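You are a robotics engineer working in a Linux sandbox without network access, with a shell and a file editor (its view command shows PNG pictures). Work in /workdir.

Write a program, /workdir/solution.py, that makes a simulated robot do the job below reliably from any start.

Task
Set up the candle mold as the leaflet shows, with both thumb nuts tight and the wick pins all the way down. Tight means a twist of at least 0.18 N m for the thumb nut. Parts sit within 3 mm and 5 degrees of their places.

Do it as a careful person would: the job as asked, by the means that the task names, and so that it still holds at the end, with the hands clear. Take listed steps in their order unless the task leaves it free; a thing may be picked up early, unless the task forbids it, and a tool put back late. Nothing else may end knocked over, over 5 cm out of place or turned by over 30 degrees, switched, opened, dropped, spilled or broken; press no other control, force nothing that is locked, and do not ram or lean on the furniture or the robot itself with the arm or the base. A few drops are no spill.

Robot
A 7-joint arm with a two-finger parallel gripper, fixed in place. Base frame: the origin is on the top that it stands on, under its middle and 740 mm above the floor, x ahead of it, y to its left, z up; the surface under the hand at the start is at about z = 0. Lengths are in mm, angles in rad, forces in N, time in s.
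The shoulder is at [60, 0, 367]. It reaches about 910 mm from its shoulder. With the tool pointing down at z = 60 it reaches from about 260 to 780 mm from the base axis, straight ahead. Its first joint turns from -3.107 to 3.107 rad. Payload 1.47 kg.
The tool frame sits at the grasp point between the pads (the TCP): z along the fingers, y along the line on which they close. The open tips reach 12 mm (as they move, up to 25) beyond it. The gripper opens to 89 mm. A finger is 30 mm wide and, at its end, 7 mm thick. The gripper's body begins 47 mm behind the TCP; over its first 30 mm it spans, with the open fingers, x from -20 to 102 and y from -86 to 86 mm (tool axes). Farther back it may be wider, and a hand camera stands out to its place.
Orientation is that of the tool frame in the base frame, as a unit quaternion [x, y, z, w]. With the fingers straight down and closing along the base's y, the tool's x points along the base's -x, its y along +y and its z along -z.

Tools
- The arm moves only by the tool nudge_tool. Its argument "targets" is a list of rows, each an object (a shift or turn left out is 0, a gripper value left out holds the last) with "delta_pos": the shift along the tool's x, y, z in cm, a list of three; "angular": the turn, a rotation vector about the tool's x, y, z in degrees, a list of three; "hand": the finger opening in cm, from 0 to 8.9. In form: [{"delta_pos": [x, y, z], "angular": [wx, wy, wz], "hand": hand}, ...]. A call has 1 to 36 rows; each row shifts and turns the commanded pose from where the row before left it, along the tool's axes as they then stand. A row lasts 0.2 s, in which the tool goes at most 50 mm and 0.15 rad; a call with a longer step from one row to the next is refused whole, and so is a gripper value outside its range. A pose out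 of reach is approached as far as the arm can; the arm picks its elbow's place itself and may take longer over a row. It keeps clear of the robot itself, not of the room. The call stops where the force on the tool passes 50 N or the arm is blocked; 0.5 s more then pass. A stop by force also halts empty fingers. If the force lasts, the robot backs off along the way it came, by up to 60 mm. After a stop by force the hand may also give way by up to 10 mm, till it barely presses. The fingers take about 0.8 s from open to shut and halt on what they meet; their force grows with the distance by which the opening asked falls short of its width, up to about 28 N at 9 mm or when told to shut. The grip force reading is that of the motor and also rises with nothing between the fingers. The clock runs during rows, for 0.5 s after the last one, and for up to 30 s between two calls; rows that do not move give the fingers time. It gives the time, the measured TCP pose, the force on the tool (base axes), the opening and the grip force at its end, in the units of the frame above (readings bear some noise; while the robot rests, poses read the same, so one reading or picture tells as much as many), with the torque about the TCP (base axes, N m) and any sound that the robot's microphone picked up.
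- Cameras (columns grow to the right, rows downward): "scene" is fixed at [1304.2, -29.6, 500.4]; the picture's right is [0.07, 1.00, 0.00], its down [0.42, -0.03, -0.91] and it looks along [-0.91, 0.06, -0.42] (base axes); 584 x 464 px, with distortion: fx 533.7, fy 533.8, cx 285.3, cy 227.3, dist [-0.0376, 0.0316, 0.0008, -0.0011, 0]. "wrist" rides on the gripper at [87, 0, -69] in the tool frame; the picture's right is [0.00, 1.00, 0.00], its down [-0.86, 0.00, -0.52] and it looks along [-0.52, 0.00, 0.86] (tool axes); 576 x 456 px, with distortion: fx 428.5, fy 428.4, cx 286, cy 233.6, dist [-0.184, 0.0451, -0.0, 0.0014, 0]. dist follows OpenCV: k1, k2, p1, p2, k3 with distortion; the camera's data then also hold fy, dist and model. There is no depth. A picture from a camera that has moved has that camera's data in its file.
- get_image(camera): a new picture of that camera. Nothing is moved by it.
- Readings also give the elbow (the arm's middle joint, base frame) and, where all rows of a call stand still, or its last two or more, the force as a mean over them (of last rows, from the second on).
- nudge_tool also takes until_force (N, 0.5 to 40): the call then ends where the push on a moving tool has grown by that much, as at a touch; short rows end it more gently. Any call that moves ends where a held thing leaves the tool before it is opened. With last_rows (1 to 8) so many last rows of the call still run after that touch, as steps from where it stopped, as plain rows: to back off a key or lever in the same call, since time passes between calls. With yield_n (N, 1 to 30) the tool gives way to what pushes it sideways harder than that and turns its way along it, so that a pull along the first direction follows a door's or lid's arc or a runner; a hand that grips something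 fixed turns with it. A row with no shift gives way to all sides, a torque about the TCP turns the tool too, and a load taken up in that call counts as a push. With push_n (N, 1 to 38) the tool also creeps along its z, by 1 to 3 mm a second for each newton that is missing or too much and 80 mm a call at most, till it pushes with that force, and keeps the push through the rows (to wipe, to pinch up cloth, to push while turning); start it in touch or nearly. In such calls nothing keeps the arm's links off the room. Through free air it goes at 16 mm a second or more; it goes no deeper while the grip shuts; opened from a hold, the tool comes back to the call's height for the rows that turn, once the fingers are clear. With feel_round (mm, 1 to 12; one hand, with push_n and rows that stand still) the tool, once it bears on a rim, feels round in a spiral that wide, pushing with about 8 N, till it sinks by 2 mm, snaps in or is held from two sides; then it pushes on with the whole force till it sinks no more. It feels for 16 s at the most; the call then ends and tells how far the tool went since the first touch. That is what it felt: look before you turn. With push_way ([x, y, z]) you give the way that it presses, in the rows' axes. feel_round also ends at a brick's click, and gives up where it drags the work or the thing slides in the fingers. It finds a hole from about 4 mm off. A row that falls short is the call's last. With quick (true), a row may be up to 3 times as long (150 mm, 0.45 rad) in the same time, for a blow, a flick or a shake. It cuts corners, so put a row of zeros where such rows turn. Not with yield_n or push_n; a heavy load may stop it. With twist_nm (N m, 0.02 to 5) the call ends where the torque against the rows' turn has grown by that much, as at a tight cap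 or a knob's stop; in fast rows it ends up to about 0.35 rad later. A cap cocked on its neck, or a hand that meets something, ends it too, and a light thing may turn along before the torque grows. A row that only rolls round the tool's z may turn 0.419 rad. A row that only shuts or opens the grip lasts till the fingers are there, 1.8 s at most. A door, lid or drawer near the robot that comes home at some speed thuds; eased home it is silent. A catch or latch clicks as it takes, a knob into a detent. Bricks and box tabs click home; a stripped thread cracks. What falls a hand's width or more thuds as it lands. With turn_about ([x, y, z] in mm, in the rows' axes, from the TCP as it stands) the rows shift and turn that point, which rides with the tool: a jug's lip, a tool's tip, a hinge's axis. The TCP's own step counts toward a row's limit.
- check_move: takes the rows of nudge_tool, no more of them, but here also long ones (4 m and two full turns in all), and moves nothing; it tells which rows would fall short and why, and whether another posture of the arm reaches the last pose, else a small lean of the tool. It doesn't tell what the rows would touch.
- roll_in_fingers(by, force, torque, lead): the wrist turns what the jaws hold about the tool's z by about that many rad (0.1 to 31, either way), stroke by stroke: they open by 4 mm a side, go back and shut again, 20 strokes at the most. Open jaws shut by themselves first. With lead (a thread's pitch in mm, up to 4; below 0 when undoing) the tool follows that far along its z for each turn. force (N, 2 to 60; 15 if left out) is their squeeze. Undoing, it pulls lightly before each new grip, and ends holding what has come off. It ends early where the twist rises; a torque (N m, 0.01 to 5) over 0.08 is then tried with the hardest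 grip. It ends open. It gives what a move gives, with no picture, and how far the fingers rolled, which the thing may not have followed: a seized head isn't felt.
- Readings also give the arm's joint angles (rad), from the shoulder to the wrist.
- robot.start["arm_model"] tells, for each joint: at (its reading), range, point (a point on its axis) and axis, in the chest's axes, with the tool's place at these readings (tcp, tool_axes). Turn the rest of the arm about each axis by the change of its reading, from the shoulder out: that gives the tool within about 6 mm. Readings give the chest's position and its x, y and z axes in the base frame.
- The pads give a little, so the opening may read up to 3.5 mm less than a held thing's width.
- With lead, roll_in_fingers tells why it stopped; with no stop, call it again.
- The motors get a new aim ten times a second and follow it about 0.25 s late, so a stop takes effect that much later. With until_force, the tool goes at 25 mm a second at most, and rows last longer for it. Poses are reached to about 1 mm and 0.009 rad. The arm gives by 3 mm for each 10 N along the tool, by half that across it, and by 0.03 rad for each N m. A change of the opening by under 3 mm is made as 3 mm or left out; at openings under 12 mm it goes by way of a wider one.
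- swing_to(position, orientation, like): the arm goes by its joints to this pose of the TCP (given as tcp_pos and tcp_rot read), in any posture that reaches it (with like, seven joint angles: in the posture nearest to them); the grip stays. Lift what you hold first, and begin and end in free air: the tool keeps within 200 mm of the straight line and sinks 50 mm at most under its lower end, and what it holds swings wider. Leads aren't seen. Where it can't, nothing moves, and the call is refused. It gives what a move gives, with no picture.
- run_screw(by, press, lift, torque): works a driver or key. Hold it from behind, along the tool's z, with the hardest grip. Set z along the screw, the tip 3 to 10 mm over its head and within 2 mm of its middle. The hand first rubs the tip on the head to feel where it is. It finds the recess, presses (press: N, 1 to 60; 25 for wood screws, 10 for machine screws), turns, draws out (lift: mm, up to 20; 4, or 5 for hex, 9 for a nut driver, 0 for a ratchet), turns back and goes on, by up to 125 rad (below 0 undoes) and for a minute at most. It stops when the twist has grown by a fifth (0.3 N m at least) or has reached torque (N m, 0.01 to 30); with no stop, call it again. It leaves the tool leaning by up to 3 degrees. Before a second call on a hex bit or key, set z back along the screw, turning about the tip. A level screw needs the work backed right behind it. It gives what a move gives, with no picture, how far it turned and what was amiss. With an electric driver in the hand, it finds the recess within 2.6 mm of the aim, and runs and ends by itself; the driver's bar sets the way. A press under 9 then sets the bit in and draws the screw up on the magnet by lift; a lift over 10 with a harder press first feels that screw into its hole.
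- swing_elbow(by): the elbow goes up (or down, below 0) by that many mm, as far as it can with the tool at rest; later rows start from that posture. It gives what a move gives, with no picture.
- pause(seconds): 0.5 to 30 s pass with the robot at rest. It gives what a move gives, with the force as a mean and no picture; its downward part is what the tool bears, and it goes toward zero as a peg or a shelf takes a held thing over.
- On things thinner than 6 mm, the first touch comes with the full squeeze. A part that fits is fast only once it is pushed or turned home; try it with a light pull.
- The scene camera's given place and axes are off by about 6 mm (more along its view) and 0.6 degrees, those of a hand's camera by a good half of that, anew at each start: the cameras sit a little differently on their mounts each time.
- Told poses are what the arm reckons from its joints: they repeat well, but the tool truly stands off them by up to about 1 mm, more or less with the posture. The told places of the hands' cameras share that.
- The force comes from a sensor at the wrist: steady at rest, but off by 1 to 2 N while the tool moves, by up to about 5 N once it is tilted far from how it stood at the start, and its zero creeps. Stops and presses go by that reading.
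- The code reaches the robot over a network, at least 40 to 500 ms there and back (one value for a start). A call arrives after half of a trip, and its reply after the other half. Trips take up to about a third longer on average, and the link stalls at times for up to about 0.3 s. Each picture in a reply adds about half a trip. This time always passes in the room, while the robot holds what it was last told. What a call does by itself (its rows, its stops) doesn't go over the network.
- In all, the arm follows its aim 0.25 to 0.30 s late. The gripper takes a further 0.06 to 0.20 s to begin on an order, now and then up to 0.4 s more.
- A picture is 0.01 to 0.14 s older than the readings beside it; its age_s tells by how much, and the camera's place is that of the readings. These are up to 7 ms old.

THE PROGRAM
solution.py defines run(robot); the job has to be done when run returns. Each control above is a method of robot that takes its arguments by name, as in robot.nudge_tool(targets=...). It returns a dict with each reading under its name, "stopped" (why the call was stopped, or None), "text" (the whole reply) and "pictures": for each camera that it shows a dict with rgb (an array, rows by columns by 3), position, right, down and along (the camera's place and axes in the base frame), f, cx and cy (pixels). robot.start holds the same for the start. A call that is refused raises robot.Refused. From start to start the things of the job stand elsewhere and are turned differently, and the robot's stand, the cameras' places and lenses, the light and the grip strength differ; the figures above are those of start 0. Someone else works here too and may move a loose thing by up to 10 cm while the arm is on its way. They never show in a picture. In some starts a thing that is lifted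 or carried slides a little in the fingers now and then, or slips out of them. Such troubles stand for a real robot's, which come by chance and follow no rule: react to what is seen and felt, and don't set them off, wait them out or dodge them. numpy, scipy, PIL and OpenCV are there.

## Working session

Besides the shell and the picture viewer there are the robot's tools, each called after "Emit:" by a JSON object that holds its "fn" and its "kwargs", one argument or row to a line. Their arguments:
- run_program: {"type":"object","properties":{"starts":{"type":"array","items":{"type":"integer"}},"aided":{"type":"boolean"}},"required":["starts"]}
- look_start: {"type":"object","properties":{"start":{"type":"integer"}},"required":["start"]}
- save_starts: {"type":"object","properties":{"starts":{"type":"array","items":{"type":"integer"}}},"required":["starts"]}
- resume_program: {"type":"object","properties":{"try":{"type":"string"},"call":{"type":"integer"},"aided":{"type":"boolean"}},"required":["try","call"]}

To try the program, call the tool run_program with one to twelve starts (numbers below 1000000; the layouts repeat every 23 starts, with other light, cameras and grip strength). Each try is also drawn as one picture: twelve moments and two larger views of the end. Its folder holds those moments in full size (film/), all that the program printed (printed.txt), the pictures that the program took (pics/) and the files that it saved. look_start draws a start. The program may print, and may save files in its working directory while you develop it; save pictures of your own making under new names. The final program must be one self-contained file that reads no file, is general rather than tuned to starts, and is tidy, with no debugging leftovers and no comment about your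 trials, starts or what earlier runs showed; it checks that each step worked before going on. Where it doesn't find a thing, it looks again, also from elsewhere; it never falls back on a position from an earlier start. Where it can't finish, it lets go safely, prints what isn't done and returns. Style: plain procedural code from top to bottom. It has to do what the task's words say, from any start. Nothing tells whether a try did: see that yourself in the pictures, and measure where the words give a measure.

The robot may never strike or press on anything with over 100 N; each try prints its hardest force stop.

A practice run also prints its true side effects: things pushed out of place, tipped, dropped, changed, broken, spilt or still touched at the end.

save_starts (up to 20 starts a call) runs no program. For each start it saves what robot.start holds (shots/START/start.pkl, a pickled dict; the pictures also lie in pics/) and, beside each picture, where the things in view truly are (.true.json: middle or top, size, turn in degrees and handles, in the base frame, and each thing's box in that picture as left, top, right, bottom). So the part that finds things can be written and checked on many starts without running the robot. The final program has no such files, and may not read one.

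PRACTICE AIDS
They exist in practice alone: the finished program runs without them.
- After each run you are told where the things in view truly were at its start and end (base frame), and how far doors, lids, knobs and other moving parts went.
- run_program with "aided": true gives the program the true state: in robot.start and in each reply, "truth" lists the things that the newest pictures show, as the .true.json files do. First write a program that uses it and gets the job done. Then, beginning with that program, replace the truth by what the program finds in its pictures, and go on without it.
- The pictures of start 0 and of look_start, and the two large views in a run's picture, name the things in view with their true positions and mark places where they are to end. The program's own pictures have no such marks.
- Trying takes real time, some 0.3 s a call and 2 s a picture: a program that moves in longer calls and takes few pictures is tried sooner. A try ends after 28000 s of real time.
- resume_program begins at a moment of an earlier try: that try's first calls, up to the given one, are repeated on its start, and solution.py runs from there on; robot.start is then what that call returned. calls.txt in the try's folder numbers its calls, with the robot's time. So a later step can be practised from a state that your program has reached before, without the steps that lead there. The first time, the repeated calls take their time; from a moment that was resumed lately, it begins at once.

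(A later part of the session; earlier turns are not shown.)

Emit:
{"fn": "run_program", "kwargs": {
  "starts": [0,1,3,5,8,13,14,16],
  "aided": true
}}

```text
start 0: the program ran to its end; ended at 12817 s after 5282 calls; force stops 0; side effects: none; picture: runs/021_start0/film.png
truly, at the start (base frame, mm): round mold tube middle [322.0, -67.0, 33.0], turned -163.0 degrees; square mold tube middle [425.0, 230.0, 33.0], turned 89.0 degrees; hexagonal mold tube middle [233.0, 160.0, 33.0], turned 136.0 degrees; wick bridge middle [531.0, -125.0, 7.0], turned 142.0 degrees; wick pin middle [697.0, 134.0, 59.0], turned 0.0 degrees; wick pin middle [749.0, 133.0, 59.0], turned 0.0 degrees; wick pin middle [802.0, 134.0, 59.0], turned 0.0 degrees; thumb nut middle [764.0, -38.0, 8.0], turned 48.0 degrees; thumb nut middle [623.0, 46.0, 8.0], turned -53.0 degrees
truly, at the end (base frame, mm): round mold tube middle [378.0, 93.0, 49.0], turned -173.0 degrees; square mold tube middle [450.0, 93.0, 49.0], turned 90.0 degrees; hexagonal mold tube middle [522.0, 93.0, 49.0], turned 60.0 degrees; wick bridge middle [451.0, 93.0, 89.0], turned -180.0 degrees; wick pin middle [502.0, 184.0, 8.0], turned -98.0 degrees; wick pin middle [379.0, 93.0, 69.0], turned -64.0 degrees; wick pin middle [451.0, 93.0, 69.0], turned -2.0 degrees; thumb nut middle [325.0, 93.0, 109.0], turned 6.0 degrees; thumb nut middle [405.0, 97.0, 104.0], turned 116.0 degrees; leaflet middle [414.0, 398.0, 133.0], turned 7.0 degrees
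truly, parts that move: kitchen scale tare button slides from 0 (shut) to 2 (open) mm: -0 at the start, -0 to -0 on the way, -0 at the end
dropped 5 failed ['second nut', 'third pin']
cpu 5802 calls 5282 pictures 1578

start 1: the program ran to its end; ended at 1770 s after 783 calls; force stops 0; side effects: none; picture: runs/021_start1/film.png
truly, at the start (base frame, mm): round mold tube middle [745.0, 211.0, 33.0], turned -76.0 degrees; square mold tube middle [608.0, 38.0, 33.0], turned -64.0 degrees; hexagonal mold tube middle [568.0, 384.0, 33.0], turned 41.0 degrees; wick bridge middle [402.0, 268.0, 7.0], turned 78.0 degrees; wick pin middle [380.0, -93.0, 59.0], turned -135.0 degrees; wick pin middle [343.0, -129.0, 59.0], turned -135.0 degrees; wick pin middle [305.0, -167.0, 59.0], turned -135.0 degrees; thumb nut middle [166.0, -166.0, 8.0], turned -159.0 degrees; thumb nut middle [333.0, 58.0, 8.0], turned 101.0 degrees
truly, at the end (base frame, mm): round mold tube middle [576.0, 162.0, 49.0], turned -35.0 degrees; square mold tube middle [526.0, 111.0, 49.0], turned 45.0 degrees; hexagonal mold tube middle [600.0, 1.0, 25.0], turned 90.0 degrees; wick bridge middle [402.0, 268.0, 7.0], turned 78.0 degrees; wick pin middle [380.0, -93.0, 59.0], turned -135.0 degrees; wick pin middle [343.0, -129.0, 59.0], turned -135.0 degrees; wick pin middle [305.0, -167.0, 59.0], turned -135.0 degrees; thumb nut middle [166.0, -166.0, 8.0], turned -159.0 degrees; thumb nut middle [333.0, 58.0, 8.0], turned 101.0 degrees; leaflet middle [743.0, -96.0, 133.0], turned -139.0 degrees
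dropped 3 failed ['hexagonal tube']
cpu 95 calls 783 pictures 97

start 3: the program ran to its end; ended at 1714 s after 934 calls; force stops 0; side effects: none; picture: runs/021_start3/film.png
truly, at the start (base frame, mm): round mold tube middle [248.0, 729.0, 33.0], turned 80.0 degrees; square mold tube middle [411.0, 500.0, 33.0], turned -88.0 degrees; hexagonal mold tube middle [151.0, 646.0, 33.0], turned 135.0 degrees; wick bridge middle [114.0, 442.0, 7.0], turned 114.0 degrees; wick pin middle [334.0, 203.0, 59.0], turned -90.0 degrees; wick pin middle [333.0, 151.0, 59.0], turned -90.0 degrees; wick pin middle [334.0, 98.0, 59.0], turned -90.0 degrees; thumb nut middle [215.0, 267.0, 8.0], turned 37.0 degrees; thumb nut middle [382.0, 410.0, 8.0], turned -59.0 degrees; kitchen scale tare button middle [471.0, -109.0, 19.0], slid to -0.0 (shut 0.0, open 2.0); kitchen scale middle [565.0, -70.0, 9.0], turned -100.0 degrees
truly, at the end (base frame, mm): round mold tube middle [293.0, 522.0, 49.0], turned 65.0 degrees; square mold tube middle [293.0, 450.0, 49.0], turned 0.0 degrees; hexagonal mold tube middle [293.0, 378.0, 49.0], turned -30.0 degrees; wick bridge middle [293.0, 449.0, 89.0], turned 90.0 degrees; wick pin middle [293.0, 521.0, 69.0], turned 75.0 degrees; wick pin middle [292.0, 377.0, 69.0], turned -56.0 degrees; wick pin middle [451.0, 352.0, 8.0], turned 136.0 degrees; thumb nut middle [293.0, 325.0, 109.0], turned -94.0 degrees; thumb nut middle [293.0, 575.0, 109.0], turned -125.0 degrees; leaflet middle [602.0, 475.0, 133.0], turned -88.0 degrees
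truly, parts that move: kitchen scale tare button slides from 0 (shut) to 2 (open) mm: -0 at the start, -0 to -0 on the way, -0 at the end
dropped 3 failed ['second pin']
cpu 150 calls 934 pictures 151

start 5: the program ran to its end; ended at 262 s after 120 calls; force stops 0; side effects: none; picture: runs/021_start5/film.png
truly, at the start (base frame, mm): round mold tube middle [330.0, 685.0, 33.0], turned -117.0 degrees; square mold tube middle [417.0, 526.0, 33.0], turned -39.0 degrees; hexagonal mold tube middle [334.0, 588.0, 33.0], turned -166.0 degrees; wick bridge middle [121.0, 389.0, 7.0], turned -100.0 degrees; wick pin middle [334.0, 103.0, 59.0], turned -90.0 degrees; wick pin middle [333.0, 51.0, 59.0], turned -90.0 degrees; wick pin middle [334.0, -2.0, 59.0], turned -90.0 degrees; thumb nut middle [400.0, 60.0, 8.0], turned -108.0 degrees; thumb nut middle [377.0, 204.0, 8.0], turned 48.0 degrees; leaflet middle [575.0, 258.0, 133.0], turned -97.0 degrees
truly, at the end (base frame, mm): round mold tube middle [370.0, 406.0, 25.0], turned -156.0 degrees; square mold tube middle [450.0, 537.0, 33.0], turned 25.0 degrees; hexagonal mold tube middle [334.0, 588.0, 33.0], turned -166.0 degrees; wick bridge middle [121.0, 389.0, 7.0], turned -100.0 degrees; wick pin middle [334.0, 103.0, 59.0], turned -90.0 degrees; wick pin middle [333.0, 51.0, 59.0], turned -90.0 degrees; wick pin middle [334.0, -2.0, 59.0], turned -90.0 degrees; thumb nut middle [400.0, 60.0, 8.0], turned -108.0 degrees; thumb nut middle [377.0, 204.0, 8.0], turned 48.0 degrees; leaflet middle [575.0, 258.0, 133.0], turned -97.0 degrees
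dropped 1 failed ['round tube']
cpu 64 calls 120 pictures 34

start 8: the program ran to its end; ended at 404 s after 228 calls; force stops 0; side effects: none; picture: runs/021_start8/film.png
truly, at the start (base frame, mm): round mold tube middle [248.0, 764.0, 33.0], turned 138.0 degrees; square mold tube middle [106.0, 708.0, 33.0], turned -81.0 degrees; hexagonal mold tube middle [347.0, 568.0, 33.0], turned -167.0 degrees; wick bridge middle [65.0, 435.0, 7.0], turned -61.0 degrees; wick pin middle [284.0, 253.0, 59.0], turned -90.0 degrees; wick pin middle [284.0, 201.0, 59.0], turned -90.0 degrees; wick pin middle [284.0, 148.0, 59.0], turned -90.0 degrees; thumb nut middle [328.0, 432.0, 8.0], turned 113.0 degrees; thumb nut middle [341.0, 155.0, 8.0], turned 54.0 degrees; leaflet middle [573.0, 546.0, 133.0], turned -90.0 degrees
truly, at the end (base frame, mm): round mold tube middle [243.0, 572.0, 49.0], turned -8.0 degrees; square mold tube middle [243.0, 500.0, 49.0], turned -90.0 degrees; hexagonal mold tube middle [309.0, 804.0, 25.0], turned -16.0 degrees; wick bridge middle [65.0, 435.0, 7.0], turned -61.0 degrees; wick pin middle [284.0, 253.0, 59.0], turned -90.0 degrees; wick pin middle [284.0, 201.0, 59.0], turned -90.0 degrees; wick pin middle [284.0, 148.0, 59.0], turned -90.0 degrees; leaflet middle [573.0, 546.0, 133.0], turned -90.0 degrees; milk pan middle [515.0, 1000.0, 49.0], turned 70.0 degrees
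dropped 2 failed ['hexagonal tube']
cpu 73 calls 228 pictures 56

start 13: the program ran to its end; ended at 629 s after 384 calls; force stops 0; side effects: none; picture: runs/021_start13/film.png
truly, at the start (base frame, mm): round mold tube middle [171.0, 247.0, 33.0], turned 179.0 degrees; square mold tube middle [456.0, 395.0, 33.0], turned 61.0 degrees; hexagonal mold tube middle [301.0, 442.0, 33.0], turned -61.0 degrees; wick bridge middle [340.0, 104.0, 7.0], turned 126.0 degrees; wick pin middle [647.0, 334.0, 59.0], turned 0.0 degrees; wick pin middle [699.0, 333.0, 59.0], turned 0.0 degrees; wick pin middle [752.0, 334.0, 59.0], turned 0.0 degrees; thumb nut middle [673.0, 440.0, 8.0], turned -41.0 degrees; thumb nut middle [545.0, 458.0, 8.0], turned 4.0 degrees; milk pan middle [-100.0, 565.0, 49.0], turned 160.0 degrees; leaflet middle [347.0, 606.0, 133.0], turned 0.0 degrees
truly, at the end (base frame, mm): round mold tube middle [328.0, 293.0, 49.0], turned 153.0 degrees; square mold tube middle [400.0, 293.0, 49.0], turned 0.0 degrees; hexagonal mold tube middle [472.0, 293.0, 49.0], turned -60.0 degrees; wick bridge middle [401.0, 293.0, 89.0], turned 180.0 degrees; wick pin middle [581.0, 468.0, 6.0], turned 42.0 degrees; wick pin middle [328.0, 293.0, 69.0], turned 14.0 degrees; wick pin middle [401.0, 292.0, 69.0], turned 60.0 degrees; thumb nut middle [275.0, 293.0, 109.0], turned -139.0 degrees; thumb nut middle [525.0, 293.0, 109.0], turned -71.0 degrees; leaflet middle [347.0, 606.0, 133.0], turned 0.0 degrees; kitchen scale middle [920.0, 565.0, 9.0], turned -10.0 degrees
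truly, parts that move: kitchen scale tare button slides from 0 (shut) to 2 (open) mm: -0 at the start, -0 to -0 on the way, -0 at the end
dropped 2 failed ['third pin']
cpu 70 calls 384 pictures 88

start 14: the program ran to its end; ended at 1623 s after 593 calls; force stops 0; side effects: none; picture: runs/021_start14/film.png
truly, at the start (base frame, mm): round mold tube middle [309.0, 141.0, 33.0], turned 4.0 degrees; square mold tube middle [376.0, -101.0, 33.0], turned -51.0 degrees; hexagonal mold tube middle [548.0, 15.0, 33.0], turned 118.0 degrees; wick bridge middle [473.0, -314.0, 7.0], turned 127.0 degrees; wick pin middle [658.0, -186.0, 59.0], turned -45.0 degrees; wick pin middle [695.0, -223.0, 59.0], turned -45.0 degrees; wick pin middle [733.0, -260.0, 59.0], turned -45.0 degrees; thumb nut middle [613.0, -55.0, 8.0], turned -121.0 degrees; thumb nut middle [721.0, -67.0, 8.0], turned -91.0 degrees
truly, at the end (base frame, mm): round mold tube middle [404.0, 10.0, 49.0], turned -26.0 degrees; square mold tube middle [455.0, -41.0, 49.0], turned -45.0 degrees; hexagonal mold tube middle [584.0, -72.0, 25.0], turned -141.0 degrees; wick bridge middle [473.0, -314.0, 7.0], turned 127.0 degrees; wick pin middle [658.0, -186.0, 59.0], turned -45.0 degrees; wick pin middle [695.0, -223.0, 59.0], turned -45.0 degrees; wick pin middle [733.0, -260.0, 59.0], turned -45.0 degrees; thumb nut middle [614.0, -54.0, 8.0], turned -119.0 degrees; thumb nut middle [721.0, -67.0, 8.0], turned -91.0 degrees; leaflet middle [594.0, 183.0, 133.0], turned -46.0 degrees
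truly, parts that move: kitchen scale tare button slides from 0 (shut) to 2 (open) mm: -0 at the start, -0 to -0 on the way, -0 at the end
dropped 2 failed ['hexagonal tube']
cpu 818 calls 593 pictures 178

start 16: the program ran to its end; ended at 896 s after 529 calls; force stops 0; side effects: none; picture: runs/021_start16/film.png
truly, at the start (base frame, mm): round mold tube middle [138.0, 629.0, 33.0], turned 132.0 degrees; square mold tube middle [47.0, 671.0, 33.0], turned 78.0 degrees; hexagonal mold tube middle [292.0, 675.0, 33.0], turned 130.0 degrees; wick bridge middle [157.0, 314.0, 7.0], turned -179.0 degrees; wick pin middle [284.0, 253.0, 59.0], turned -90.0 degrees; wick pin middle [283.0, 201.0, 59.0], turned -90.0 degrees; wick pin middle [284.0, 148.0, 59.0], turned -90.0 degrees; thumb nut middle [329.0, 395.0, 8.0], turned -49.0 degrees; thumb nut middle [388.0, 262.0, 8.0], turned 111.0 degrees
truly, at the end (base frame, mm): round mold tube middle [243.0, 572.0, 49.0], turned 117.0 degrees; square mold tube middle [243.0, 500.0, 49.0], turned 90.0 degrees; hexagonal mold tube middle [243.0, 428.0, 49.0], turned -90.0 degrees; wick bridge middle [244.0, 501.0, 89.0], turned -90.0 degrees; wick pin middle [244.0, 501.0, 69.0], turned -38.0 degrees; wick pin middle [244.0, 429.0, 69.0], turned -70.0 degrees; wick pin middle [299.0, 274.0, 45.0], turned 72.0 degrees; thumb nut middle [284.0, 555.0, 24.0], turned 44.0 degrees; thumb nut middle [243.0, 625.0, 109.0], turned 62.0 degrees; leaflet middle [513.0, 524.0, 133.0], turned -77.0 degrees; kitchen scale middle [515.0, -20.0, 9.0], turned -100.0 degrees
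dropped 3 failed ['second nut', 'third pin']
cpu 109 calls 529 pictures 120
```

```bash
cd /workdir; for s in 1 5 8; do echo "=== $s"; grep -A400 '## dropped' runs/021_start$s/trace.txt | grep -v 'found\|check every\|in hand\| seen ' | cut -c1-190 | head -48; done
```

```text
=== 1
[43] ## dropped round tube 2 6 [([782.0, 235.0, 25.0], 90)]
[43] !! test drop
[47]   confirm round tube [0. 0. 0.] 0.00 fit 0.00 1.00
[60]   hint round tube [780.32 235.4   23.57] 0.79
[64]   close look round tube [780.32 235.4   25.  ] 0.00
[67]   close look round tube [780.32 235.4   25.  ] 0.84 [780.45 235.55  25.11] [0.93 0.36 0.  ]
[67]   plan round tube inf
[67]   plan round tube inf
[67]   plan round tube 0.33 tilt 0.30 0.30 at [ -8.98   0.   -39.94] rolls -0.06 0.13
[74]   gripped fallen 49.60 [-0.46 -0.02  0.52] [0.304, 1.241, 0.014, 1.038, 0.012, 0.56, -0.072]
[80]   put down True 1.02 tilt 0.30 roll 0.13 at [521.91 262.1   25.  ] [0.92 0.38 0.  ] [0.426, 0.646, -0.051, 2.208, -1.206, -0.033, 1.206]
[87]   close look round tube [491.42 249.47  25.  ] 0.00
[90]   close look round tube [491.42 249.47  25.  ] 0.96 [488.19 260.79  25.39] [ 0.92  0.39 -0.01]
[90]   plan round tube inf
[90]   plan round tube 2.43 tilt -0.55 1.03 at [ -7.06   0.18 -24.11] rolls 0.14 -0.92
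[97]   gripped fallen 49.60 [-0.73 -0.21  1.35] [0.463, 1.023, 0.077, 1.349, -0.003, 1.314, 0.12]
[100]   arc -0.55 0.14 to 1.03 -0.92 532.11 369.76
[104]   put down True -1.17 tilt 1.03 roll -0.92 at [491.41 320.18  66.  ] [0. 0. 1.] [-0.663, 1.346, 1.009, 2.154, 0.49, 0.087, -2.225]
[107]   plan round tube 0.02 tilt 0.00 0.00 at [  0.     0.   -10.38] rolls 0.11 0.04
[116]   gripped 49.60 moved [0.33 0.55 0.33] fit 0.97
[125]   seat 0 0 0.43 [-0.9, 0.3, 0.5]
[129]   confirm round tube [ 0.4  -0.09  0.86] -0.30 fit 0.98 1.00
[129] == 2 t 297.90
[129]   plan square tube 0.14 tilt -0.00 0.00 at [ 0.    0.   -9.95] rolls -0.38 -0.55
[138]   gripped 46.70 moved [-0.06  0.48  0.18] fit 0.97
[144] ## dropped square tube 0 6 [([634.0, -18.0, 33.0], 180)]
[144] !! test drop
[148]   confirm square tube [ 5.8  -3.39 -0.38] 0.09 fit 0.16 1.00
[161]   plan square tube 0.64 tilt 0.00 0.00 at [ 0.    0.   -9.95] rolls -2.40 -0.55
[170]   gripped 46.70 moved [-0.39 -0.71  0.44] fit 1.00
[175]   slid? [ 0.32  1.15 -0.15] [  2.37 -15.03  -0.32] 0.79
[179]   seat 0 0 0.40 [-0.4, 1.1, 0.7]
[183]   confirm square tube [0.22 0.37 0.82] -0.05 fit 1.00 1.00
[183] == 3 t 409.60
[183]   plan hexagonal tube 0.11 tilt -0.00 0.00 at [  0.     0.   -10.23] rolls -0.06 -0.64
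[191] !! the fingers did not close on the hexagonal tube
[193]   plan hexagonal tube 0.11 tilt -0.00 0.00 at [  0.     0.   -10.23] rolls -0.06 -0.64
[197]   plan hexagonal tube 0.12 tilt -0.00 0.00 at [  0.     0.   -10.23] rolls -0.14 -0.64
[206]   gripped 48.80 moved [0.1  0.53 0.26] fit 0.98
[212] ## dropped hexagonal tube 10 12 [([541.0, -4.0, 25.0], 90)]
[212] !! test drop
[216]   confirm hexagonal tube [1.13 0.86 0.89] -0.93 fit 0.09 1.00
[229]   hint hexagonal tube [540.1   -2.27  24.6 ] 0.73
[233]   close look hexagonal tube [540.1   -2.27  24.5 ] 0.00
[236]   close look hexagonal tube [540.1   -2.27  24.5 ] 0.95 [539.19  -2.87  25.3 ] [-0.91  0.42  0.01]
[236]   plan hexagonal tube inf
[236]   plan hexagonal tube inf
[236]   plan hexagonal tube 0.07 tilt 0.00 0.01 at [ -9.27   5.48 -32.91] rolls 0.43 -0.03
=== 5
[44] ## dropped round tube 11 12 [([370.0, 406.0, 25.0], 90)]
[44] !! test drop
[48]   confirm round tube [ 0.1  -1.29 -0.01] -0.18 fit 0.07 1.00
[61]   hint round tube [371.24 405.49  23.82] 0.78
[65]   close look round tube [371.24 405.49  25.  ] 0.00
[68]   close look round tube [371.24 405.49  25.  ] 0.88 [370.53 406.36  25.6 ] [-0.4   0.92  0.  ]
[68]   plan round tube inf
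[68]   plan round tube inf
[68]   plan round tube inf
[68] !! there is no room to grip the round tube
[72]   confirm round tube [ 0.03 -1.55 -0.09] 3.88 fit 0.07 1.00
[85]   hint round tube [371.34 405.53  23.37] 0.78
[89]   close look round tube [371.34 405.53  25.  ] 0.00
[92]   close look round tube [371.34 405.53  25.  ] 0.89 [370.4  406.42  25.46] [-0.4   0.92  0.  ]
[92]   plan round tube inf
[92]   plan round tube inf
[92]   plan round tube inf
[92] !! there is no room to grip the round tube
[96]   confirm round tube [-2.82 -1.49 -0.12] -5.83 fit 0.07 1.00
[109]   hint round tube [370.78 406.03  24.46] 0.85
[113]   close look round tube [370.78 406.03  25.  ] 0.00
[116]   close look round tube [370.78 406.03  25.  ] 0.42 [372.3  407.44  26.05] [-0.32  0.95  0.01]
[119]   close look round tube [370.78 406.03  25.  ] 0.93 [370.6  406.32  25.92] [-0.4   0.92  0.01]
[119]   plan round tube inf
[119]   plan round tube inf
[119]   plan round tube inf
[119] !! there is no room to grip the round tube
[120] ## FAILED round tube
=== 8
[44] ## dropped round tube 1 6 [([235.0, 750.0, 25.0], 90)]
[44] !! test drop
[48]   confirm round tube [-0.  0.  0.] -0.00 fit 0.00 1.00
[61]   hint round tube [233.75 750.37  26.05] 0.90
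[65]   close look round tube [233.75 750.37  25.  ] 0.00
[68]   close look round tube [233.75 750.37  25.  ] 0.85 [233.95 750.15  25.98] [-0.37  0.93  0.  ]
[68]   plan round tube inf
[68]   plan round tube 3.50 tilt -0.42 1.15 at [ -8.09   0.01 -40.96] rolls 2.52 0.94
[75]   gripped fallen 49.90 [-0.54  1.46  0.35] [1.196, 1.319, 0.185, 0.929, 0.182, 0.588, 2.265]
[78]   arc -0.42 2.52 to 1.15 0.94 523.25 370.48
[82]   put down True -2.69 tilt 1.15 roll 0.94 at [122.27 524.6    0.  ] [ 0. -0. -1.] [1.852, 0.864, -0.033, 2.019, -1.712, 1.072, 2.866]
[85]   plan round tube 0.03 tilt -0.00 0.00 at [  0.     0.   -10.38] rolls -0.12 -0.05
[94]   gripped 49.50 moved [0.36 0.47 0.61] fit 0.95
[104]   seat 0 0 0.71 [-0.2, -0.5, 0.4]
[108]   confirm round tube [0.35 0.18 0.99] 0.30 fit 0.99 1.00
[108] == 2 t 207.30
[108]   plan square tube 0.54 tilt 0.15 0.15 at [-0.98  0.   -7.96] rolls -0.22 -0.35
[117]   gripped 46.80 moved [0.06 0.37 0.67] fit 0.81
[127]   seat 0 0 0.77 [-0.4, -0.3, 0.3]
[131]   confirm square tube [0.89 0.14 1.1 ] 0.04 fit 0.98 1.00
[131] == 3 t 243.20
[131]   plan hexagonal tube 0.12 tilt -0.00 0.00 at [  0.     0.   -10.23] rolls -0.17 -0.41
[140]   gripped 48.80 moved [0.39 0.56 0.71] fit 0.97
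[146] ## dropped hexagonal tube 0 6 [([309.0, 804.0, 25.0], 90)]
[146] !! test drop
[150]   confirm hexagonal tube [-1.01 -3.37  0.16] 0.04 fit 0.13 1.00
[163]   hint hexagonal tube [306.69 805.66  23.06] 0.84
[167]   close look hexagonal tube [306.69 805.66  24.5 ] 0.00
[170]   close look hexagonal tube [306.69 805.66  24.5 ] 0.20 [282.71 763.92  43.54] [0.11 0.97 0.22]
[173]   close look hexagonal tube [306.69 805.66  24.5 ] 0.82 [307.43 804.13  26.42] [0.28 0.96 0.02]
[173]   plan hexagonal tube inf
[173]   plan hexagonal tube inf
[173]   plan hexagonal tube inf
[173] !! there is no room to grip the hexagonal tube
[177]   confirm hexagonal tube [-1.07 -3.09  0.2 ] -0.13 fit 0.12 1.00
[190]   hint hexagonal tube [307.12 805.67  22.86] 0.88
[194]   close look hexagonal tube [307.12 805.67  24.5 ] 0.00
[197]   close look hexagonal tube [307.12 805.67  24.5 ] 0.16 [299.01 762.01  31.76] [ 0.1   0.95 -0.3 ]
[200]   close look hexagonal tube [307.12 805.67  24.5 ] 0.80 [307.41 804.54  26.09] [0.28 0.96 0.02]
[200]   plan hexagonal tube inf
[200]   plan hexagonal tube inf
[200]   plan hexagonal tube inf
[200] !! there is no room to grip the hexagonal tube
[204]   confirm hexagonal tube [-0.9  -3.36  0.47] -0.00 fit 0.14 1.00
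[217]   hint hexagonal tube [307.02 805.8   23.14] 0.88
[221]   close look hexagonal tube [307.02 805.8   24.5 ] 0.00
[224]   close look hexagonal tube [307.02 805.8   24.5 ] 0.17 [300.15 772.01  29.12] [ 0.16  0.98 -0.11]
[227]   close look hexagonal tube [307.02 805.8   24.5 ] 0.78 [307.08 804.48  25.11] [0.27 0.96 0.01]
```

```bash
cd /workdir && f(){ grep -v 'found\|check every\|in hand\| seen \| 0.00$\|plan .* inf' | cut -c1-170; }; echo == 1; grep -A400 '## dropped hex' runs/021_start1/trace.txt | f | sed -n 6,24p; echo == 14;  grep -A400 '## dropped hex' runs/021_start14/trace.txt | f | head -14; echo == 3; grep -A400 '## dropped second pin' runs/021_start3/trace.txt | f | grep -v peck | head -24; grep -c peck runs/021_start3/trace.txt; echo == 13; grep -A400 '## dropped third pin' runs/021_start13/trace.txt | f | head -8
```

```text
== 1
[236]   plan hexagonal tube 0.07 tilt 0.00 0.01 at [ -9.27   5.48 -32.91] rolls 0.43 -0.03
[243]   gripped fallen 56.30 [-0.49  0.47  1.43] [0.0, 0.606, -0.005, 2.18, 0.014, 0.354, 0.422]
[249]   put down True 0.76 tilt 0.01 roll 0.01 at [564.53   2.    24.5 ] [-1.  0.  0.] [0.002, 0.726, 0.002, 1.934, 0.019, 0.478, -0.01]
[259]   close look hexagonal tube [597.53   2.    24.5 ] 0.89 [598.43   3.46  25.01] [ 1.    0.   -0.01]
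[266]   gripped fallen 56.30 [-0.03  0.44 -0.88] [0.002, 0.733, 0.005, 1.927, -0.003, 0.48, 0.007]
[272]   put down True 0.47 tilt 0.00 roll 0.00 at [630.53   2.    24.5 ] [1. 0. 0.] [-0.002, 0.733, 0.005, 1.929, -0.002, 0.476, 0.002]
[282]   close look hexagonal tube [597.53   2.    24.5 ] 0.90 [597.82   2.7   25.66] [ 1.  0. -0.]
[289]   gripped fallen 56.30 [-0.02 -0.1   1.47] [0.007, 0.723, -0.002, 1.936, -0.003, 0.478, 0.01]
[295]   put down True 1.36 tilt 0.00 roll 0.00 at [630.53   2.    24.5 ] [1. 0. 0.] [0.007, 0.724, -0.002, 1.934, -0.003, 0.48, 0.009]
[305]   close look hexagonal tube [597.53   2.    24.5 ] 0.90 [597.56   2.15  25.42] [ 1.  0. -0.]
[312]   gripped fallen 56.30 [-0.36  0.25  1.51] [0.007, 0.724, -0.002, 1.932, -0.002, 0.485, 0.002]
[318]   put down True 0.91 tilt -0.00 roll 0.00 at [630.53   2.    24.5 ] [1. 0. 0.] [0.005, 0.726, -0.002, 1.93, -0.002, 0.487, 0.002]
[328]   close look hexagonal tube [597.53   2.    24.5 ] 0.88 [598.56   2.75  25.49] [ 1.    0.01 -0.01]
[335]   gripped fallen 56.30 [ 0.44 -0.25  2.04] [0.0, 0.728, 0.005, 1.923, -0.009, 0.494, 0.003]
[341]   put down True 1.19 tilt 0.00 roll 0.01 at [630.53   2.    24.5 ] [1. 0. 0.] [0.002, 0.723, 0.003, 1.932, -0.007, 0.482, 0.01]
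[351]   close look hexagonal tube [597.53   2.    24.5 ] 0.89 [597.96   3.12  25.02] [ 1.  0. -0.]
[358]   gripped fallen 56.30 [ 0.04  0.08 -1.79] [0.003, 0.735, 0.003, 1.929, -0.01, 0.478, 0.01]
[364]   put down True 0.72 tilt 0.00 roll 0.00 at [630.53   2.    24.5 ] [1. 0. 0.] [-0.002, 0.735, 0.005, 1.929, -0.003, 0.476, 0.003]
[374]   close look hexagonal tube [597.53   2.    24.5 ] 0.89 [598.32   2.67  25.07] [ 1.  0. -0.]
== 14
[264] ## dropped hexagonal tube 1 12 [([584.0, -72.0, 25.0], 90)]
[264] !! test drop
[268]   confirm hexagonal tube [ 0.81 -0.82  0.21] -0.29 fit 0.12 1.00
[281]   hint hexagonal tube [584.05 -73.67  26.57] 0.84
[288]   close look hexagonal tube [584.05 -73.67  24.5 ] 0.87 [583.61 -73.    25.87] [-0.63  0.77 -0.  ]
[318]   hint second nut [ 647.73 -144.09   20.39] 0.58
[325]   close look second nut [ 647.73 -144.09   13.5 ] 0.33 [ 652.64 -138.99   38.21] [ 0.57 -0.81  0.13]
[328]   close look second nut [ 647.73 -144.09   13.5 ] 0.28 [ 652.04 -137.88   37.71] [ 0.62 -0.79  0.03]
[328]   hint second nut [ 690.98 -183.42    3.62] 0.56
[335]   close look second nut [ 690.98 -183.42   13.5 ] 0.43 [ 691.74 -179.19   28.49] [-0.61 -0.6   0.52]
[338]   close look second nut [ 690.98 -183.42   13.5 ] 0.39 [ 647.23 -182.21   54.39] [0.95 0.31 0.  ]
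[350] !! there is no room to grip the hexagonal tube
[354]   confirm hexagonal tube [ 1.06 -0.64 -0.2 ] -0.22 fit 0.12 1.00
[367]   hint hexagonal tube [584.16 -74.01  26.94] 0.86
== 3
[335] ## dropped second pin 1 12 [([367.0, 308.0, 8.0], 90), ([293.0, 379.0, 69.0], 1), ([436.0, 174.0, 8.0], 90)]
[335] !! test drop
[339]   confirm second pin [0. 0. 0.] 0.00 fit 0.00 1.00
[352]   hint second pin [402.24 312.53 -10.62] 0.97
[359]   close look second pin [402.24 312.53   8.  ] 0.70 [406.47 315.03   8.55] [ 0.98  0.19 -0.02]
[359]   hint third pin [403.44 150.14  -4.38] 0.94
[366]   close look third pin [403.44 150.14   8.  ] 0.72 [399.26 163.06   9.51] [-0.97 -0.25  0.  ]
[366]   plan second pin 0.08 tilt 0.00 0.02 at [-20.48   0.34 -13.5 ] rolls 0.55 0.01
[373]   gripped fallen 15.60 [ 0.13 -0.23 -1.74] [0.749, 0.616, -0.009, 2.21, 0.009, 0.314, 0.546]
[379]   put down True 0.57 tilt 0.03 roll 0.01 at [432.9  382.97   8.  ] [0.71 0.71 0.  ] [0.813, 0.71, -0.009, 2.018, -0.04, 0.387, 0.056]
[389]   close look second pin [423.71 373.77   8.  ] 0.73 [423.19 375.31   9.01] [ 0.71  0.71 -0.01]
[389] !! there is no room to grip the second pin
[393]   confirm second pin [0. 0. 0.] 0.00 fit 0.00 1.00
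[406]   hint second pin [420.07 376.18  -9.56] 0.95
[413]   close look second pin [420.07 376.18   8.  ] 0.73 [423.06 375.15   8.45] [ 0.71  0.71 -0.01]
[413]   hint third pin [402.44 150.21  -4.73] 0.93
[420]   close look third pin [402.44 150.21   8.  ] 0.72 [399.04 162.87   9.31] [-0.97 -0.25  0.  ]
[420]   plan second pin 0.00 tilt -0.00 0.01 at [-20.49   0.01 -13.23] rolls 0.02 0.01
[427]   gripped fallen 15.60 [-0.16 -0.05  1.86] [0.778, 0.71, 0.023, 1.995, -0.04, 0.438, 0.049]
[433]   put down True 0.23 tilt 0.01 roll 0.02 at [432.9  382.97   8.  ] [0.71 0.71 0.  ] [0.794, 0.709, 0.005, 2.0, -0.019, 0.424, 0.031]
[443]   close look second pin [423.71 373.77   8.  ] 0.71 [424.72 375.2    8.35] [ 0.71  0.7  -0.01]
[443]   plan second pin 0.00 tilt 0.00 0.01 at [-20.39  -1.99 -13.17] rolls 0.02 0.01
[450]   gripped fallen 15.60 [-0.32 -0.1  -1.34] [0.784, 0.721, 0.014, 1.988, -0.014, 0.431, 0.031]
[456]   put down True 0.38 tilt 0.01 roll 0.01 at [432.9  382.97   8.  ] [0.71 0.71 0.  ] [0.724, 0.719, 0.052, 1.998, 0.147, 0.422, -0.155]
4
== 13
```

```bash
cd /workdir && f(){ grep -v 'check every\|in hand\| seen \| 0.00$' | cut -c1-170; }; grep -h '## dropped' runs/021_start{0,3,13,14,16}/trace.txt | cut -c1-200; echo == 0 nut; grep -A400 '## dropped second nut' runs/021_start0/trace.txt | f | head -14; echo == 0 pin; grep -A400 '## dropped third pin' runs/021_start0/trace.txt | f | grep -v peck | head -16; echo == 16; grep -A400 '## dropped second nut' runs/021_start16/trace.txt | f | grep -v found | head -8;  grep -A400 '## dropped third pin' runs/021_start16/trace.txt | f | grep -v found | head -8
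```

```text
[44] ## dropped round tube 5 6 [([369.0, -134.0, 25.0], 90)]
[157] ## dropped hexagonal tube 3 12 [([324.0, 166.0, 33.0], 0)]
[211] ## dropped bridge 1 8 [([529.0, -94.0, 7.0], 0)]
[266] ## dropped first nut 17 18 [([764.0, -38.0, 8.0], 0), ([389.0, 94.0, 104.0], 180)]
[5082] ## dropped first pin 1 12 [([502.0, 184.0, 8.0], 90), ([749.0, 133.0, 59.0], 1), ([802.0, 134.0, 59.0], 1)]
[66] ## dropped square tube 1 6 [([377.0, 490.0, 33.0], 0)]
[270] ## dropped first pin 2 6 [([362.0, 227.0, 8.0], 90), ([333.0, 151.0, 59.0], 1), ([334.0, 98.0, 59.0], 1)]
[335] ## dropped second pin 1 12 [([367.0, 308.0, 8.0], 90), ([293.0, 379.0, 69.0], 1), ([436.0, 174.0, 8.0], 90)]
[148] ## dropped first nut 7 12 [([653.0, 227.0, 8.0], 0), ([545.0, 458.0, 8.0], 0)]
[228] ## dropped first pin 4 12 [([581.0, 468.0, 6.0], 86), ([699.0, 333.0, 59.0], 1), ([752.0, 334.0, 59.0], 1)]
[128] ## dropped square tube 0 6 [([369.0, -109.0, 33.0], 0)]
[264] ## dropped hexagonal tube 1 12 [([584.0, -72.0, 25.0], 90)]
[88] ## dropped hexagonal tube 2 12 [([369.0, 540.0, 25.0], 90)]
[255] ## dropped first nut 16 24 [([284.0, 555.0, 24.0], 0)]
[361] ## dropped first pin 3 12 [([284.0, 253.0, 59.0], 2), ([283.0, 201.0, 59.0], 1), ([299.0, 274.0, 45.0], 141)]
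== 0 nut
== 0 pin
== 16
```

```bash
cd /workdir && f(){ grep -v 'check every\|in hand\| seen \| 0.00$\|found\|peck' | cut -c1-150; }; echo == 13; grep -A400 '== 10' runs/021_start13/trace.txt | f | head -8; echo == 0; grep -A400 '== 10' runs/021_start0/trace.txt | f | head -8; echo == 3;  grep -A400 '## dropped first pin' runs/021_start3/trace.txt | f | head -16; grep -h 'put down\|arc' runs/021_start{0,16}/trace.txt | cut -c1-170 | head; grep -n "OPENING\|fingers_on" src/*.py | cut -c1-150
```

```text
== 13
[304] == 10 t 515.50
[311]   close look third pin [552.4  495.85   7.99] 0.73 [552.37 495.89   7.97] [-0.72  0.69 -0.07]
[311]   plan third pin inf
[311]   plan third pin inf
[311] !! there is no room to grip the third pin
[315]   confirm third pin [0. 0. 0.] -0.00 fit 0.00 1.00
[328]   hint third pin [551.39 500.19  -6.77] 0.91
[335]   close look third pin [551.39 500.19   8.  ] 0.69 [552.47 495.6    7.92] [-0.72  0.69 -0.08]
== 0
[5202] == 10 t 12688.70
[5209]   close look third pin [540.64 177.81   8.56] 0.78 [540.49 177.53   8.11] [ 0.99 -0.14 -0.01]
[5209]   plan third pin inf
[5209]   plan third pin inf
[5209] !! there is no room to grip the third pin
[5213]   confirm third pin [0. 0. 0.] -0.00 fit 0.00 1.00
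[5226]   hint third pin [537.29 177.58 -11.83] 0.98
[5233]   close look third pin [537.29 177.58   8.  ] 0.78 [540.6  177.83   8.59] [ 0.99 -0.13 -0.  ]
== 3
[270] ## dropped first pin 2 6 [([362.0, 227.0, 8.0], 90), ([333.0, 151.0, 59.0], 1), ([334.0, 98.0, 59.0], 1)]
[270] !! test drop
[274]   confirm first pin [0. 0. 0.] 0.00 fit 0.00 1.00
[287]   hint third pin [396.61 212.8   -7.96] 0.93
[294]   close look third pin [396.61 212.8    8.  ] 0.62 [401.24 218.86   8.24] [ 0.98 -0.19 -0.03]
[294]   plan first pin 1.81 tilt 0.00 0.00 at [0.   0.   2.99] rolls 0.06 -0.03
[303]   gripped 16.00 moved [ 0.13 -0.82 -0.01] fit 0.67
[308]   slid? [-0.23  0.1   0.27] [-2.9  -4.29  0.06] 0.68
[311]   down -0.91 [0.3, -0.4, 0.2]
[315]   confirm first pin [ 0.46 -0.4  -0.4 ] 2.82 fit 0.96 1.00
[320]   pressed -0.06
[320] == 9 t 530.00
[320]   plan second pin 2.18 tilt -0.15 -0.15 at [2.09 0.   4.95] rolls 0.03 -0.21
[329]   gripped 15.60 moved [ 0.74 -0.43  0.22] fit 0.84
[335] ## dropped second pin 1 12 [([367.0, 308.0, 8.0], 90), ([293.0, 379.0, 69.0], 1), ([436.0, 174.0, 8.0], 90)]
[335] !! test drop
[78]   arc -0.55 1.17 to 1.01 0.87 400.37 245.72
[82]   put down True -0.28 tilt 1.01 roll 0.87 at [ 424.37 -177.83    0.  ] [ 0. -0. -1.] [-0.316, 0.642, 0.267, 2.463, -1.885, 1.136, 3.025]
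[125]   put down True 1.12 tilt 0.41 roll -0.06 at [ 98.13 607.11  24.5 ] [0. 1. 0.] [1.426, 0.777, -0.047, 2.073, -0.712, -0.154, 0.557]
[179]   arc -0.42 0.04 to 1.16 1.12 471.66 359.16
[183]   put down True 0.93 tilt 1.16 roll 1.12 at [ 98.35 474.11  66.  ] [0. 0. 1.] [1.843, 0.845, 0.091, 2.065, -1.534, 1.227, 2.887]
src/a_head.py:58:OPENING = {"round tube": 64.0, "square tube": 61.0, "hexagonal tube": 64.0,
src/d_world.py:227:    boxes = np.vstack([hand_boxes(2 * HALF[kind])[:2], hand_boxes(OPENING[kind])])
src/e_steps.py:18:def fingers_on(job, kind):
src/e_steps.py:50:            set_opening(job, OPENING["nut"])
src/e_steps.py:73:    move(job, [lifted_clear(kind, pose) @ grip], opening=OPENING[kind])
src/e_steps.py:79:    if not fingers_on(job, kind):
src/e_steps.py:133:    if not fingers_on(job, kind):
src/e_steps.py:152:    set_opening(job, OPENING[part["kind"]])
src/e_steps.py:183:    if part is not None and not fingers_on(job, part["kind"]):
src/e_steps.py:287:        if pulled and fingers_on(job, "nut") and held_above(job, goal) < entry:
src/e_steps.py:335:    travel(job, raised(grasp, 22), opening=OPENING["nut"])
src/e_steps.py:339:    set_opening(job, OPENING["nut"])
```

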